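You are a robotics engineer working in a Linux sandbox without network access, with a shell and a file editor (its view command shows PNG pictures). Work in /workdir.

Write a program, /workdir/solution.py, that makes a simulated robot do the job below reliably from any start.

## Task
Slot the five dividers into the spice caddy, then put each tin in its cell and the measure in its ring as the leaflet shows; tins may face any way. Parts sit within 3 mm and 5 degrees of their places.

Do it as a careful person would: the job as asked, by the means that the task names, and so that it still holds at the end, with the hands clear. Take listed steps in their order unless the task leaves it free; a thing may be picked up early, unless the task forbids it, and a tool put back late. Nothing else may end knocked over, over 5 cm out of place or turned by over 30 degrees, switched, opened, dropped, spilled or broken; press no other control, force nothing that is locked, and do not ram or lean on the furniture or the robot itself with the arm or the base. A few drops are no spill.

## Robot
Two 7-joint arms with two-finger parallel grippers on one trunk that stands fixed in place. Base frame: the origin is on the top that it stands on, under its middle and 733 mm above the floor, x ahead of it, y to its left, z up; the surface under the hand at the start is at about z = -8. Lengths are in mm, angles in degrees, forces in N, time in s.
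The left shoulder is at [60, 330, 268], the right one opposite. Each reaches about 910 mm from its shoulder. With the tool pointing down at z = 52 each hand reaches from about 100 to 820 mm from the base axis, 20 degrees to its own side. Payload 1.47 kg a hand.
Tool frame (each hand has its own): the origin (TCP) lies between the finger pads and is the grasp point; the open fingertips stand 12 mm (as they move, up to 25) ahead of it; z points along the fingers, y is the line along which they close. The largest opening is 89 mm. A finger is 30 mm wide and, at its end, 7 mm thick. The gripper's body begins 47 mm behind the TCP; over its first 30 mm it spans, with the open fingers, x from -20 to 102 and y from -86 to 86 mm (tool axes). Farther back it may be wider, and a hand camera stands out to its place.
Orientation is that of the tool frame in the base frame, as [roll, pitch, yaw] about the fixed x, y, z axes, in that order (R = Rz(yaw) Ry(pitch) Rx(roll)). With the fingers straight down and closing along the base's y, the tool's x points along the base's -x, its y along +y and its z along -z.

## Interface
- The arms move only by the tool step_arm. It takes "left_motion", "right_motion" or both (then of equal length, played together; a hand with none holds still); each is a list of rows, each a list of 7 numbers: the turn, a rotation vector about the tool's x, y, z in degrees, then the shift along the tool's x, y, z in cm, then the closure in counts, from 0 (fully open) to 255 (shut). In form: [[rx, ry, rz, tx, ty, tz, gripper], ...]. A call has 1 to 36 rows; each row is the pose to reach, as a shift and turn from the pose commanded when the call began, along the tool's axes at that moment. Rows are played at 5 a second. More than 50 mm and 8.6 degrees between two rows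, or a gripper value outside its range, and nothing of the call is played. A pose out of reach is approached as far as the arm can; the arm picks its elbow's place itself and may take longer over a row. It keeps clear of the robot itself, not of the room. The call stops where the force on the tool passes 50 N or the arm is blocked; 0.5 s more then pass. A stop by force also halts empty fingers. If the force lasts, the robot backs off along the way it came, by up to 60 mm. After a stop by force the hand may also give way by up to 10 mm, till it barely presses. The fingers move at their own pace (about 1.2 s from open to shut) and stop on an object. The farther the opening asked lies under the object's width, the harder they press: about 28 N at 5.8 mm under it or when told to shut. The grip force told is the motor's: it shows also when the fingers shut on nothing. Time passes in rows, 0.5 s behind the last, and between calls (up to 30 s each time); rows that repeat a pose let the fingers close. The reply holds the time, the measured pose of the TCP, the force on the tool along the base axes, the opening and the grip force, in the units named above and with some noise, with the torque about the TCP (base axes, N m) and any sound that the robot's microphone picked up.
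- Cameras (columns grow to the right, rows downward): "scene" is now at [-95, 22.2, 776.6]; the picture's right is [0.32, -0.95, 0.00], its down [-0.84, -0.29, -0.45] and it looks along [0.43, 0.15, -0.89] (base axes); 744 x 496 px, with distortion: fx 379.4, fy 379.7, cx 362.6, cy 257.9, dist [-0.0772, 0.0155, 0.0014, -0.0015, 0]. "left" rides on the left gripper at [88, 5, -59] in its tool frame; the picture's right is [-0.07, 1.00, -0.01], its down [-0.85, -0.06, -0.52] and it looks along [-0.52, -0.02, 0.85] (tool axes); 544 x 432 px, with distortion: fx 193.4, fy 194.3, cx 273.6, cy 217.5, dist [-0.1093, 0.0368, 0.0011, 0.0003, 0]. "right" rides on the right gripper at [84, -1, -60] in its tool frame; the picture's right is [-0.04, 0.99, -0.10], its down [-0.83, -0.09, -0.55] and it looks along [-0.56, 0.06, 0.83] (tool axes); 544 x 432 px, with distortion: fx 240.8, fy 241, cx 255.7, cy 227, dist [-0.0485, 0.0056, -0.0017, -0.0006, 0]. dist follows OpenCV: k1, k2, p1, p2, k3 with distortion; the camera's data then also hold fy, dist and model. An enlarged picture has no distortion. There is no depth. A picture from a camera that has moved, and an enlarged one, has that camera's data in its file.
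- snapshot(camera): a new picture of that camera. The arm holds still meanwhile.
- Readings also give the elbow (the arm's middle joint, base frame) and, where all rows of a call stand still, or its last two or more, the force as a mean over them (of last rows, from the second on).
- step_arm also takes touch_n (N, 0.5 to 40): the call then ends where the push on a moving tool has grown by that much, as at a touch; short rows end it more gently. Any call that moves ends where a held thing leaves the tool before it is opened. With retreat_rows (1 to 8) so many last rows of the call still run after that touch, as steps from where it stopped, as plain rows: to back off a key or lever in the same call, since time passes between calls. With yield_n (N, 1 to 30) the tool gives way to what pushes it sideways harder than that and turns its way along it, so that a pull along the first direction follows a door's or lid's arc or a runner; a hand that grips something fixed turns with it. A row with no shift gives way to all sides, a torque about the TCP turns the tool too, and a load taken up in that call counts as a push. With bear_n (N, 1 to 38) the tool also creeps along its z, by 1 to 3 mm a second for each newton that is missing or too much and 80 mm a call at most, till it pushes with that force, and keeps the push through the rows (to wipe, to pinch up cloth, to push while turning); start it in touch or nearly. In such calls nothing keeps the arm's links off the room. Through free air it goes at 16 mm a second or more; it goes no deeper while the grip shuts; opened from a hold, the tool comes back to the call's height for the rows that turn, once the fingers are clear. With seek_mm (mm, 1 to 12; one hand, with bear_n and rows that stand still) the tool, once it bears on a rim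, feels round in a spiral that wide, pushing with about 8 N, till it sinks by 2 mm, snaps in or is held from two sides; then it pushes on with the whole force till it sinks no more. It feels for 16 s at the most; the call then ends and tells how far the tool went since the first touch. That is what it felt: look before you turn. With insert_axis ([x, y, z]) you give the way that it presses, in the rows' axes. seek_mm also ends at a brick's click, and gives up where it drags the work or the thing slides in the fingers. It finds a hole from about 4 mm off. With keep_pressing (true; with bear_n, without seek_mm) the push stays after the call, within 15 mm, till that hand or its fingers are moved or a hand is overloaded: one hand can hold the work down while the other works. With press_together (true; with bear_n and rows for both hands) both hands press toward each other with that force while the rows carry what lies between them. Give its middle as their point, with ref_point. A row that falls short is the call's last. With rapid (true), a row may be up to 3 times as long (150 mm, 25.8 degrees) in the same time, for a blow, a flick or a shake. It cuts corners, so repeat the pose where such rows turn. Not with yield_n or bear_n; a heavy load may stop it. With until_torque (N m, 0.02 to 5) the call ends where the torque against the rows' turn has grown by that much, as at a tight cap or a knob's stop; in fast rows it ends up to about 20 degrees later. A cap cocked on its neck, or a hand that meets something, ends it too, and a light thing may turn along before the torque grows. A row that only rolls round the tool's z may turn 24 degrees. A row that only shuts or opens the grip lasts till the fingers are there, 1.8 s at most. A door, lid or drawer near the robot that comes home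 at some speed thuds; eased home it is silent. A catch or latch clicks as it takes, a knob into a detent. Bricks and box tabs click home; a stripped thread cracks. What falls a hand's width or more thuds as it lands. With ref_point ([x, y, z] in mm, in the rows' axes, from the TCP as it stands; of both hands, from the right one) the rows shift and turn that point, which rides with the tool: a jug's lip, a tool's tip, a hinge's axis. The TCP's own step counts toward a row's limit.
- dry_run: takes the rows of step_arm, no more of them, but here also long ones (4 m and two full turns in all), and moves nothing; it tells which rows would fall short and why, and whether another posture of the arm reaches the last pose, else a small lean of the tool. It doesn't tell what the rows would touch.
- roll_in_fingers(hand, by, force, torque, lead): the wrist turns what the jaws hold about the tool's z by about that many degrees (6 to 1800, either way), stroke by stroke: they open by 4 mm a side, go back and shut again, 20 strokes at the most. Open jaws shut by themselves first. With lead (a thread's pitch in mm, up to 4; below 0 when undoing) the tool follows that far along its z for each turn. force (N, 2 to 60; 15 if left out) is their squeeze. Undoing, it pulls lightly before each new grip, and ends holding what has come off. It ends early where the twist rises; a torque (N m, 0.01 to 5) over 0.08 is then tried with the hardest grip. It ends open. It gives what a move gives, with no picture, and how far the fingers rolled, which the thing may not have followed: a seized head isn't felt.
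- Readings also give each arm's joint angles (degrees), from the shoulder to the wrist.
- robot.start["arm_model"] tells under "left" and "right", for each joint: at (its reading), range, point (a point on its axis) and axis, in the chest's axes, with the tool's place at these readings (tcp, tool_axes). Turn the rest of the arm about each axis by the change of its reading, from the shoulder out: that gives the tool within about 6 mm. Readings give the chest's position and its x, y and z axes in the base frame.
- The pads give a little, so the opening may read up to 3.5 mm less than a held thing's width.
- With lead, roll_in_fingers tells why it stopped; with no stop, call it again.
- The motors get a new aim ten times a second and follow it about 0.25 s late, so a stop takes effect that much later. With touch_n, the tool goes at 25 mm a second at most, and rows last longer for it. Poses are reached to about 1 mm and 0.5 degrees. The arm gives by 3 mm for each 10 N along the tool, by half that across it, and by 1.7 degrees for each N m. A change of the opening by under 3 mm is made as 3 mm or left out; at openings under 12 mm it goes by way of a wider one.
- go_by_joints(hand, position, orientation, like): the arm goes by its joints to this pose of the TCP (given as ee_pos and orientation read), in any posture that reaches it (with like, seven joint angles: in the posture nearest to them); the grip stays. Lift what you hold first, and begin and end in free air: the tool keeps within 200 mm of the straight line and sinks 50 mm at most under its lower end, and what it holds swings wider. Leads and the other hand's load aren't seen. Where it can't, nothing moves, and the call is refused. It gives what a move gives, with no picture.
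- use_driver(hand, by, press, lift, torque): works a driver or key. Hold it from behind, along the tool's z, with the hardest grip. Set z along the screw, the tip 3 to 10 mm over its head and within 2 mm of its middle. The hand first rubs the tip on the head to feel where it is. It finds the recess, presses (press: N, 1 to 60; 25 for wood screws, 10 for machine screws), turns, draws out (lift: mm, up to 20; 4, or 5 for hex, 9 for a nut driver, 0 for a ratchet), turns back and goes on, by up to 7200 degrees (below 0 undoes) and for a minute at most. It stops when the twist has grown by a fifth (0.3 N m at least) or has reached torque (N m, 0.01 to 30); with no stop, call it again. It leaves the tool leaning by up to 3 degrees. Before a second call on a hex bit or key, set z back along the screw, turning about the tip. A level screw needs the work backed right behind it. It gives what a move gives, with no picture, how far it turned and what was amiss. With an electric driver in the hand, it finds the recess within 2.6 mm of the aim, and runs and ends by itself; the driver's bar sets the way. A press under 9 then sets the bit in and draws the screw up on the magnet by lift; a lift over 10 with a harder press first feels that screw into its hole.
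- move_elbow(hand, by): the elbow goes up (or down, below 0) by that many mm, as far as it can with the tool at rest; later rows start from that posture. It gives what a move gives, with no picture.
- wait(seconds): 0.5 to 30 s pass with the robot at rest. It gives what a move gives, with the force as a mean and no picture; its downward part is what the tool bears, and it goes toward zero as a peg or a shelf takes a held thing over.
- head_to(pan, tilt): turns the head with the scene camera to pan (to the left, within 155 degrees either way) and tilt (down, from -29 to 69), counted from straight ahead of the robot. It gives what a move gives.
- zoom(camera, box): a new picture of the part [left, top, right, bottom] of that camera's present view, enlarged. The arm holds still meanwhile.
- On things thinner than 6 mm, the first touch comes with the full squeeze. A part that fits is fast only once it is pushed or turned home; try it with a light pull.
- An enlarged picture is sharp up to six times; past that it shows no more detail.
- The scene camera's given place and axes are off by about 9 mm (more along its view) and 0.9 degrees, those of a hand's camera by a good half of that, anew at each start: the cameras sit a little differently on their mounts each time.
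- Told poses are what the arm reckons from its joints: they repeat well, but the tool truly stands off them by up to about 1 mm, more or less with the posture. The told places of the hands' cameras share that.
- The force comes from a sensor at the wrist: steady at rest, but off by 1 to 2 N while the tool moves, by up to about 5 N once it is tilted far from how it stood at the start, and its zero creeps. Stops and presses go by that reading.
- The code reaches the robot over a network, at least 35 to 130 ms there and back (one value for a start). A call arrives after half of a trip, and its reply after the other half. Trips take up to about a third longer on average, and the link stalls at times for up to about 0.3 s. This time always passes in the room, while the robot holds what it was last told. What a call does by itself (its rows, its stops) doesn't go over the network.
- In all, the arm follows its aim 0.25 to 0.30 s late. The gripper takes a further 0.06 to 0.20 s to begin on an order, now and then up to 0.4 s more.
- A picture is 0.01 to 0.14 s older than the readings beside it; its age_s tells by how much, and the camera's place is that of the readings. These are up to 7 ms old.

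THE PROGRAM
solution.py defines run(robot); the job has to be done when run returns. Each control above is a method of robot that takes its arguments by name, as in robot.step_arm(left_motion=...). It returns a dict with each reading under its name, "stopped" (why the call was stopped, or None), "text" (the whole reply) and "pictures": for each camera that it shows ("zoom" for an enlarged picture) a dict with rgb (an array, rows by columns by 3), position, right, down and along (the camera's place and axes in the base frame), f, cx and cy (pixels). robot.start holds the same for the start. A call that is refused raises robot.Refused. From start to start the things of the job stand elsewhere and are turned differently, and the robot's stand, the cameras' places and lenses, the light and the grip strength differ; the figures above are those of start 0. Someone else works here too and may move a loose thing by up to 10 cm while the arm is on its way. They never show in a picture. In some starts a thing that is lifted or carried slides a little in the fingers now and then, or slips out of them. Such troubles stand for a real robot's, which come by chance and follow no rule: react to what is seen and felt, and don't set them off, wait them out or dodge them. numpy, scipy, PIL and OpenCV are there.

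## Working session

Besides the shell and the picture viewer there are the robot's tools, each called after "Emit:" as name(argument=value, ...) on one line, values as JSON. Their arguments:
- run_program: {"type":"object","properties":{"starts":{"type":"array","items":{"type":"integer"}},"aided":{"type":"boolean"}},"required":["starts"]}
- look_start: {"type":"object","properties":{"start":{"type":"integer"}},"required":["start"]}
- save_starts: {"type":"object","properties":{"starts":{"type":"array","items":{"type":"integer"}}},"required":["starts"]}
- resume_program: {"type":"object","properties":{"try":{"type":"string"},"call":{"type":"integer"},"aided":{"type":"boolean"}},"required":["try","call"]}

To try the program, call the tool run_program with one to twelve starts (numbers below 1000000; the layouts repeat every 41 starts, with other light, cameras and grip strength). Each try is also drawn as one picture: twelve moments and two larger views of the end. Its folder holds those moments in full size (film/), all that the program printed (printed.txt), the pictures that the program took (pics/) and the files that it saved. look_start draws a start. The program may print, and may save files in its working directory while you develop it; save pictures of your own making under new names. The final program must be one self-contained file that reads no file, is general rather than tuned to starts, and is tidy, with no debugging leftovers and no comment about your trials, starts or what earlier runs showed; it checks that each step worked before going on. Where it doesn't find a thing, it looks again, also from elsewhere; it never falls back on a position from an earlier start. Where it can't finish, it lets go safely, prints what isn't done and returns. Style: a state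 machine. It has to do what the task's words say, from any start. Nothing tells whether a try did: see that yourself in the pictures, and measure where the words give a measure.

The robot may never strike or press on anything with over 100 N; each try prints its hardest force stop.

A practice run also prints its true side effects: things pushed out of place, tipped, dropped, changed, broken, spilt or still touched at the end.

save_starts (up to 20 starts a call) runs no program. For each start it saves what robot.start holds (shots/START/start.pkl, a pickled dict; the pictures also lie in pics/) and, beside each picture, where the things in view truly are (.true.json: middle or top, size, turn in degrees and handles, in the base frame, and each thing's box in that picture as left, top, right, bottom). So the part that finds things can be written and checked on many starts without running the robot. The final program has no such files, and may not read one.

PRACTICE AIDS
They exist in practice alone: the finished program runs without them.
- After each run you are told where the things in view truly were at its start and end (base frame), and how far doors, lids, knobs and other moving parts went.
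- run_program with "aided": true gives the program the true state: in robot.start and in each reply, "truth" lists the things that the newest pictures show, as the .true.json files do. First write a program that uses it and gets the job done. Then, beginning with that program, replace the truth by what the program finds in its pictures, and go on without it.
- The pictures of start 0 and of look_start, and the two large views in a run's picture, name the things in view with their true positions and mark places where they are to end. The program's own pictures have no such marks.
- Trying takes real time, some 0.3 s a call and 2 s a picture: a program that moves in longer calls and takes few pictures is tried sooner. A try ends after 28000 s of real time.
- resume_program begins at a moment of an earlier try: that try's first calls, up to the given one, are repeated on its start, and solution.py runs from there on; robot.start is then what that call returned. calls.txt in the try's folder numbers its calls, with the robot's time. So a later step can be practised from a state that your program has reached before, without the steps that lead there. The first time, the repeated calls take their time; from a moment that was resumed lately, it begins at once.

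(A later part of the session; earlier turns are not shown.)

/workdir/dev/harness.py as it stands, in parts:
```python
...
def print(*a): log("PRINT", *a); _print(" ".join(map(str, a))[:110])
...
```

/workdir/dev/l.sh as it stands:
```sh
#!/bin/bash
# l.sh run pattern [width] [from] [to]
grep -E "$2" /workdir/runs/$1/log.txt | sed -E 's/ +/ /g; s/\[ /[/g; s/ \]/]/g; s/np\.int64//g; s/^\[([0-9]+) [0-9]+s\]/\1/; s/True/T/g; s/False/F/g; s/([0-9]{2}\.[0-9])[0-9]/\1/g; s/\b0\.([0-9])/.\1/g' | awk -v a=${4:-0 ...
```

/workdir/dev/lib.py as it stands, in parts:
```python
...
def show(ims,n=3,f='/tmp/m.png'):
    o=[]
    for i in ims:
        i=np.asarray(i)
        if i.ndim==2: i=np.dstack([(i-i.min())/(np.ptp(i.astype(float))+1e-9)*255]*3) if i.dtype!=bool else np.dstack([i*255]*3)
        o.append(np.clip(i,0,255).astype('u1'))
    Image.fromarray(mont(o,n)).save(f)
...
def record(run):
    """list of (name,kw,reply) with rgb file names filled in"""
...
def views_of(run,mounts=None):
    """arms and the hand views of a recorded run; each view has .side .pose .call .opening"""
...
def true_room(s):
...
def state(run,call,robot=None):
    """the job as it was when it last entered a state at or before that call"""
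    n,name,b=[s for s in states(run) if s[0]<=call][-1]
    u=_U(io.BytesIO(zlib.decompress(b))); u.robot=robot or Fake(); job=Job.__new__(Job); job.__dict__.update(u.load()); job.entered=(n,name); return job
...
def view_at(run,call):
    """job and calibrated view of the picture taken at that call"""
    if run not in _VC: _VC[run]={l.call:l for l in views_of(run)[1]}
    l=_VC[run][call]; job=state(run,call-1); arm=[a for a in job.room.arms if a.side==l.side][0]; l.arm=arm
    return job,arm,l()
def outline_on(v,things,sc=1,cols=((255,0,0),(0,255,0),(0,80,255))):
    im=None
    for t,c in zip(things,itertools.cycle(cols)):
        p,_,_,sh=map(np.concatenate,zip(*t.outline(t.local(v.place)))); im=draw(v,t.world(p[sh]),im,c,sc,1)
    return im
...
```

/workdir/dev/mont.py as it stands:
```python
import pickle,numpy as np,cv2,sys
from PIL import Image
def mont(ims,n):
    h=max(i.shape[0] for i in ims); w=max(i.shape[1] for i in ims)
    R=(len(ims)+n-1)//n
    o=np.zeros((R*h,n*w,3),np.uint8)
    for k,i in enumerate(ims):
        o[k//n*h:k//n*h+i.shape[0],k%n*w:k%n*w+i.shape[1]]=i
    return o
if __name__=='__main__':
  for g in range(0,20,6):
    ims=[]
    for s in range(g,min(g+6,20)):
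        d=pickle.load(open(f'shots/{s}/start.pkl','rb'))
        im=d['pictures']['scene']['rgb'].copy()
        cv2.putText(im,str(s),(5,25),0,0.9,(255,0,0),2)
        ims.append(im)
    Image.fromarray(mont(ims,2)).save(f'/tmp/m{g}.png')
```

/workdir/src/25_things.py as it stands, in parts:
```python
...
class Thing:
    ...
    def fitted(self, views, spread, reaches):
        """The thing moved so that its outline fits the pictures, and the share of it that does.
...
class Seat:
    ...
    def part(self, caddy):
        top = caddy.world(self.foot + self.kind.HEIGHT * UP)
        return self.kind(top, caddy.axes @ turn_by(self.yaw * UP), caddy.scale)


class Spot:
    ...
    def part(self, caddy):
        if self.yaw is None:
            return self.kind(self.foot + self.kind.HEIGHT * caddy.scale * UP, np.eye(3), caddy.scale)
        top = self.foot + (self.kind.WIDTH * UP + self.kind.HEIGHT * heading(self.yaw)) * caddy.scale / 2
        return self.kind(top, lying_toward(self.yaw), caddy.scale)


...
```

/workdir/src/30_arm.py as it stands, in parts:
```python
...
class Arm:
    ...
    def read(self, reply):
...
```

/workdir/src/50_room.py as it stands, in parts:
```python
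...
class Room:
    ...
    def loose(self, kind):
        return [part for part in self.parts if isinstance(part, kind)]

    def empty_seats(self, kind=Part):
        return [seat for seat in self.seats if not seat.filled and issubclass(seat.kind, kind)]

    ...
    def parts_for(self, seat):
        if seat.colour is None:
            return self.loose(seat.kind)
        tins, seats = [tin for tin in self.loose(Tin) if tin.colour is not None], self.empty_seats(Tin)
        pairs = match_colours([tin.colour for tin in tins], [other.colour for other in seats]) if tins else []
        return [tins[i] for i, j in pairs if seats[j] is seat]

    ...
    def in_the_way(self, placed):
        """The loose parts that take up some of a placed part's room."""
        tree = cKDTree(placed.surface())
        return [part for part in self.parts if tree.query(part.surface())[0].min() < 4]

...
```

```bash
cd /workdir && dev/l.sh 021_start37 "PLAN|close|grip|caddy \[|TROUBLE|put back|scanned|pressed" 170 225 480; echo; dev/l.sh 021_start10 "PLAN|TROUBLE|scanned|lid" 120 500 640 | head -20; cat > /tmp/a.py <<'EOF'
exec(open('/workdir/dev/lib.py').read())
R=[r for r in record('021_start37') if isinstance(r[2],dict)]
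last=None
for i in range(225,480):
    r=R[i][2]; tr=r['truth']['things'] if isinstance(r['truth'],dict) else r['truth']
    o=[(t['centre'],t['yaw'],t['tilt']) for t in tr if 'short' in t['name'] and t['centre'][1]<-300 and t['centre'][2]<-150]
    if o!=last and o: print(i,R[i][0],o); last=o
EOF
python3 /tmp/a.py | head -40
```

```text
232 close [-.26 .71 .34] .03 1.0
235 grip 6.4 6.19 [.26 .1 .05 .08 -.03 .2] [.4 0. .9]
241 caddy [-.42 .52 .14] -.01 1.0 ((62), (59))
241 TROUBLE the short divider can't be set down as it is held
246 caddy [.4 -1.01 .81] .12 1.0 ((37), (77))
251 put back [.16 .1 .15 .18 .37 0.] T
253 PLAN short divider short divider 1 right 9.3 T [605.8 -386.4 -131.3 2.22 12.0 -0.] [742.4 -143.4 -123.9 100.4 12. -0.]
261 close [.1 .44 -.06] .03 1.0
264 grip 6.0 6.19 [.47 .12 .01 .1 .17 -.1] [0. -1.5 .1]
270 caddy [-.28 .94 -.79] -.09 1.0 ((63), (60))
270 TROUBLE the short divider can't be set down as it is held
275 caddy [.5 -.98 .84] .08 1.0 ((36), (77))
280 put back [.87 .12 9.01 -.1 .37 0.] T
282 PLAN short divider short divider 1 right 9.3 T [605.9 -385.9 -131.4 2.2 12.0 -0.] [742.2 -143.4 -123.9 100.4 12. -0.]
290 close [5.77 .67 -.48] .14 .46
290 TROUBLE the short divider is not where it was
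295 caddy [-.34 .24 -.04] .02 1.0 ((44), (75))
305 scanned [673.7 -383.3 -181.5] 3 [0, 2, 12, 1]
315 scanned [641.0 262.0 -181.5] 3 [0, 2, 12, 1]
325 scanned [757.0 -428.3 -181.5] 3 [0, 2, 12, 1]
334 scanned [817.3 -63.2 -181.5] 3 [0, 2, 12, 1]
344 scanned [849.7 347.7 -181.5] 3 [0, 2, 12, 1]
351 scanned [982.2 -441.1 -181.5] 2 [0, 2, 12, 1]
361 scanned [561.7 552.8 -181.5] 3 [0, 2, 12, 1]
371 scanned [777.1 -729.1 -181.5] 3 [0, 2, 12, 1]
371 PLAN short divider short divider 3 right 33.1 F [731.2 -416.8 -142.4 7.08 -.12 -0.] [596.9 -36.4 -134.7 100.4 0. -0.]
379 close [-.54 1.51 .17] .13 .68
382 grip 6.0 6.19 [-.1 -.11 .13 .18 -.03 -.2] [-.7 -.3 -.5]
387 caddy [.5 .15 -1.2] -.03 1.0 ((59), (58))
403 pressed -.48 [-.5 .4 1.]
405 PLAN short divider short divider 1 left 9.0 T [595.1 -29.1 -135.1 -79.5 24. -0.] [716.9 -6.8 -135.1 -79.5 24. -0.]
412 caddy [1.44 -.19 -2.54] -.47 1.0 ((64), (80))
414 close [0. 0. 0.] .0 1.0
417 grip 6.4 6.19 [-.24 -.34 -.01 .15 .1 -.1] [-.1 -.5 -.1]
422 caddy [.39 .04 -.39] .03 1.0 ((64), (65))
439 pressed -.07 [-.1 .3 .9]
441 PLAN short divider short divider 2 right 2.3 T [664.3 -449.5 -142.6 6.05 -.22 0.] [667.0 -88.5 -138.9 99.9 0. -0.]
450 close [-.34 1.22 .51] .04 1.0
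453 grip 6.0 6.19 [-.05 -.2 -.18 .17 -.06 0.] [-.5 .1 .7]
458 caddy [-2.03 .15 2.59] .4 1.0 ((64), (62))
475 pressed -.04 [.3 .6 1.1]
477 TROUBLE no part can be brought to the place of short divider 3

513 lid [533.8 220.0 -149.] [79.3 129.9 71.0]
513 PLAN tin tin 1 of row 1 left .86 T [543.0 295.4 -117.1 -7.5 0. -0.] [552.9 -112.8 -112.1 -38.5 0. -0.]
538 PLAN tin tin 2 of row 1 left 1.04 T [702.5 346.1 -117.1 0. 0. -0.] [574.1 -59.4 -112.7 -83.6 0. -0.]
562 PLAN tin tin 4 of row 1 left .86 T [616.4 283.4 -117.1 -7.5 0. -0.] [619.3 42.8 -112.4 -23.7 0. -0.]
587 TROUBLE no part can be brought to the place of tin 3 of row 1
602 scanned [617.1 283.9 -180.9] 3 [0, 0, 9, 1]
605 lid [469.3 307.4 -150.8] [145.2 143.4 145.9]
608 lid [459.1 233.5 -146.9] [148.6 108.9 75.0]
608 PLAN tin tin 3 of row 1 left 1.21 T [461.7 234.5 -113.9 22.5 -4.88 .17] [596.2 -8.31 -112.2 -83.6 0. -0.]
637 PLAN tin tin 1 of row 2 left 2.56 T [483.1 382.8 -113.7 -14.9 7.3 -.04] [599.9 -131.8 -111.5 -46.2 12. -0.]
225 step_arm [([664.0, -451.0, -165.0], 6.0, 0), ([668.0, -426.0, -165.0], 7.0, 0), ([674.0, -386.0, -165.0], 2.0, 0)]
235 step_arm [([664.0, -450.0, -165.0], 6.0, 0), ([668.0, -426.0, -165.0], 7.0, 0), ([674.0, -385.0, -165.0], 2.0, 0)]
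236 step_arm [([664.0, -450.0, -165.0], 6.0, 0), ([668.0, -426.0, -165.0], 7.0, 0)]
250 step_arm [([664.0, -450.0, -165.0], 6.0, 0), ([668.0, -426.0, -165.0], 7.0, 0), ([674.0, -385.0, -153.0], 2.0, 2)]
251 step_arm [([664.0, -450.0, -165.0], 6.0, 0), ([668.0, -426.0, -165.0], 7.0, 0), ([674.0, -385.0, -165.0], 2.0, 0)]
264 step_arm [([664.0, -450.0, -165.0], 6.0, 0), ([668.0, -425.0, -165.0], 7.0, 0), ([674.0, -385.0, -165.0], 2.0, 0)]
265 step_arm [([664.0, -450.0, -165.0], 6.0, 0), ([668.0, -425.0, -165.0], 7.0, 0)]
279 step_arm [([664.0, -450.0, -165.0], 6.0, 0), ([668.0, -425.0, -165.0], 7.0, 0), ([673.0, -385.0, -154.0], 2.0, 3)]
280 step_arm [([664.0, -450.0, -165.0], 6.0, 0), ([668.0, -425.0, -165.0], 7.0, 0), ([674.0, -385.0, -160.0], 2.0, 3)]
281 step_arm [([664.0, -450.0, -165.0], 6.0, 0), ([668.0, -425.0, -165.0], 7.0, 0), ([674.0, -387.0, -160.0], 2.0, 7)]
282 step_arm [([664.0, -450.0, -165.0], 6.0, 0), ([668.0, -425.0, -165.0], 7.0, 0), ([674.0, -396.0, -168.0], 2.0, 76)]
381 step_arm [([664.0, -450.0, -165.0], 6.0, 0), ([668.0, -425.0, -165.0], 7.0, 0), ([674.0, -396.0, -168.0], 2.0, 80)]
382 step_arm [([664.0, -450.0, -165.0], 6.0, 0), ([668.0, -424.0, -165.0], 7.0, 0), ([674.0, -396.0, -168.0], 2.0, 77)]
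383 step_arm [([664.0, -450.0, -165.0], 6.0, 0), ([674.0, -396.0, -168.0], 2.0, 77)]
454 step_arm [([674.0, -396.0, -168.0], 2.0, 77)]
```

```bash
cd /workdir && cat > /tmp/a.py <<'EOF'
exec(open('/workdir/dev/lib.py').read())
j=state('021_start10',587); room=j.room
for p in room.parts: print(p.name,p.middle,round(p.lean,1),p.colour)
seat=room.empty_seats()[0]; print(seat.name,[p.middle for p in room.parts_for(seat)],room.in_the_way(seat.part(room.caddy)))
j=state('021_start22',580); room=j.room; t=j.transfer; print(j.entered,t.pick,t.place,t.cost)
EOF
python3 /tmp/a.py; dev/l.sh 021_start10 "found|scanned" 120 0 180;  dev/l.sh 021_start10 "close|in hand|CHECK" 120 405 640
```

```text
tin [ 807.26  169.25 -151.92] 0.0 [235.48 160.01 174.16]
tin [ 689.84  270.99 -150.49] 0.0 [189.94  76.47  52.8 ]
tin [ 677.29  195.76 -150.6 ] 0.0 [ 99.67  57.41 118.59]
tin [ 628.92  358.49 -150.17] 0.0 [68.17 66.22 66.9 ]
tin [ 484.04  382.59 -147.84] 4.7 [234.07 227.41 218.86]
measure [ 630.29 -299.63 -158.41] 0.0 None
tin [ 698.93  -54.25 -145.25] 0.0 [235.38 223.57 118.33]
tin [ 533.83  220.01 -149.  ] 0.0 [ 79.38 129.98  71.06]
tin 3 of row 1 [] []
(576, 'grasp') [ 145.51 -129.67   55.09   67.5   -24.     -0.  ] [234.2  312.69  64.09   0.43 -24.    -0.  ] 4.382496066777022
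163 found tin [616.4 283.4 -150.1] .0 .8 T
163 found tin [807.2 169.2 -151.9] .0 .66 T
163 found tin [702.5 346.1 -150.2] .0 .82 T
163 found tin [689.8 270.9 -150.4] .0 .81 T
163 found tin [543.0 295.4 -150.2] .0 .98 T
163 found tin [531.9 221.1 -147.6] 4.32 .74 T
163 found tin [677.2 195.7 -150.6] .0 .88 T
163 found tin [628.9 358.4 -150.1] .0 .74 T
163 found tin [484.0 382.5 -147.8] 4.7 .75 T
163 found tin [459.0 233.5 -146.6] 4.9 .8 T
163 found tin [553.0 363.5 -155.2] 90.8 .88 T
163 found tin [445.4 237.6 -156.3] 90.7 .55 T
163 found measure [442.0 231.2 -161.4] 98.9 .52 T
163 found measure [1025.2 95.7 -161.8] 86.1 .56 T
163 found measure [453.3 167.6 -162.2] 93.0 .65 T
163 scanned [718.7 284.6 -180.4] 3 [0, 0, 10, 0]
174 found measure [630.2 -299.6 -158.4] .0 .86 T
174 found long divider [467.3 -448.9 -162.8] .14 .8 T
174 found long divider [478.8 -408.6 -163.] .16 .91 T
174 found short divider [501.4 -327.4 -163.1] .49 .83 T
174 found short divider [490.0 -368.2 -162.8] .2 .93 T
174 found short divider [512.7 -287. -163.4] .42 .9 T
174 scanned [612.6 -407.2 -180.4] 3 [2, 3, 10, 1]
428 close [.13 -1.85 -1.38] .0 1.0
437 in hand [-1.27 .15 -2.42] [0. .18 -0.] .96 41.2 [-.1 0. -.4]
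456 close [-1.82 1.06 .98] 88.3 .82
465 in hand [-1.36 .36 -1.49] [-0. .82 0.] 1.0 40.3 [0. .2 -.5]
485 close [4.02 1.83 3.72] 89.1 1.0
496 in hand [.84 -.13 .15] [-0. .31 0.] .96 40.3 [-.1 .1 .5]
517 close [.62 .32 .13] .0 1.0
525 in hand [1.21 .34 .69] [-0. .43 -0.] 1.0 40.9 [-.2 .2 0.]
538 CHECK tin 1 of row 1 [-.61 -1.18 .26] .0 1.0 [0. 0. 0.]
541 close [-.07 .22 .09] .0 1.0
549 in hand [.28 .26 .62] [-0. .25 0.] 1.0 41.2 [-.2 0. 0.]
562 CHECK tin 2 of row 1 [.01 -.13 .14] .0 1.0 [.65 -.14 0.]
565 close [.74 .44 -.01] .0 1.0
573 in hand [.79 .33 .07] [0. .24 -0.] 1.0 40.9 [.4 .3 0.]
587 CHECK tin 4 of row 1 [.06 -.16 .05] .0 1.0 [.68 -.08 0.]
615 close [-2.07 -1.59 -1.93] .0 .98
624 in hand [-.57 .64 -1.6] [0. .32 -0.] 1.0 41.2 [.4 -.1 .1]
637 CHECK tin 3 of row 1 [-.16 .66 -.19] .0 1.0 [.75 -.04 0.]
```

```bash
cd /workdir && dev/l.sh 021_start10 "rough|calibrated|scanned|floor" 150 0 300; cat > /tmp/a.py <<'EOF'
exec(open('/workdir/dev/lib.py').read())
run='021_start10'
arms,L=views_of(run); V=[view_at(run,l.call)[2] for l in L if 152<l.call<=163]
T=true_room(10).loose(Tin); ims=[]
j=state(run,160)
for v in V:
    ims.append(outline_on(v,T,2,((255,0,0),))[150:750,200:900]); print(v.call,v.pose, [ (t.fitted([v],[5,5,.1],(6,3,1.6))[0].place-t.place)[:2].round(1).tolist() for t in T[:7]])
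show(ims,3)
EOF
python3 /tmp/a.py
```

```text
44 rough right 7 [580.6 -55.6 -145.2] 77.0 93.4 1.0 [-4.62 -4.51 -10.5 .14 .04 .49]
49 floor [581.1 -55.5 -146.9 27.9 0. 0.] .35 [.1 -.4 .1]
50 calibrated right 7 [580.6 -55.6 -144.9] 77.0 93.4 1.0 [-4.67 -4.3 -10.7 .16 .05 .5]
72 rough left 7 [592.9 -55.4 -137.8] 81.2 95.0 .08 [-.2 3.68 -2.66 1.2 .53 -.57]
116 rough right 8 [637.1 -58.3 -144.9] 66.5 93.3 1.0 [-4.66 -4.35 -10.5 .16 .03 .49]
121 floor [637.3 -58.2 -146.7 25.3 .1 .2] .16 [-.1 -.1 .1]
122 calibrated right 8 [637.1 -58.3 -144.7] 66.5 93.3 1.0 [-4.68 -4.26 -10.6 .17 .04 .5]
144 rough left 7 [636.0 -56.7 -144.6] 66.4 93.6 .94 [.87 3.1 -4.26 -.42 .16 .72]
149 floor [636.5 -57.2 -146.9 -34.1 -0. -0.] -.22 [-.3 -.2 .5]
150 calibrated left 7 [636.0 -56.7 -144.8] 66.4 93.6 .94 [.83 3.04 -4.06 -.42 .17 .71]
163 scanned [718.7 284.6 -180.4] 3 [0, 0, 10, 0]
174 scanned [612.6 -407.2 -180.4] 3 [2, 3, 10, 1]
183 scanned [784.3 -79.5 -180.4] 3 [2, 3, 10, 1]
190 scanned [943.7 300.7 -180.4] 2 [2, 3, 10, 1]
200 scanned [822.5 -490.0 -180.4] 3 [2, 3, 10, 1]
210 scanned [734.5 585.7 -180.4] 3 [2, 3, 10, 1]
220 scanned [537.5 -699.2 -180.4] 3 [2, 3, 10, 1]
154 [522.2  31.7  22.3  65.9   5.   -0.2] [[0.0, 0.0], [0.0, 0.0], [0.0, 0.0], [0.0, 0.0], [0.0, 0.0], [0.0, 0.0], [0.0, 0.0]]
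157 [679.8 145.5 106.2  15.5  24.8  -0.1] [[0.0, 0.0], [-0.6, 1.8], [-2.1, 1.5], [-1.5, 1.0], [-2.0, 2.8], [-1.4, 0.1], [-0.8, 1.9]]
160 [742.2 362.  129.5   2.6   5.   -0.1] [[-2.2, -0.6], [-1.5, 0.3], [-3.3, -0.9], [-2.6, -0.6], [-3.5, 0.9], [-2.5, -1.1], [-2.1, 0.6]]
163 [581.5 341.5  93.4   1.1  44.8  -0.2] [[-1.5, -0.6], [-1.6, -0.3], [-2.8, -0.4], [-2.5, -0.7], [-2.4, 0.9], [-2.9, -0.9], [-1.8, 0.1]]
```

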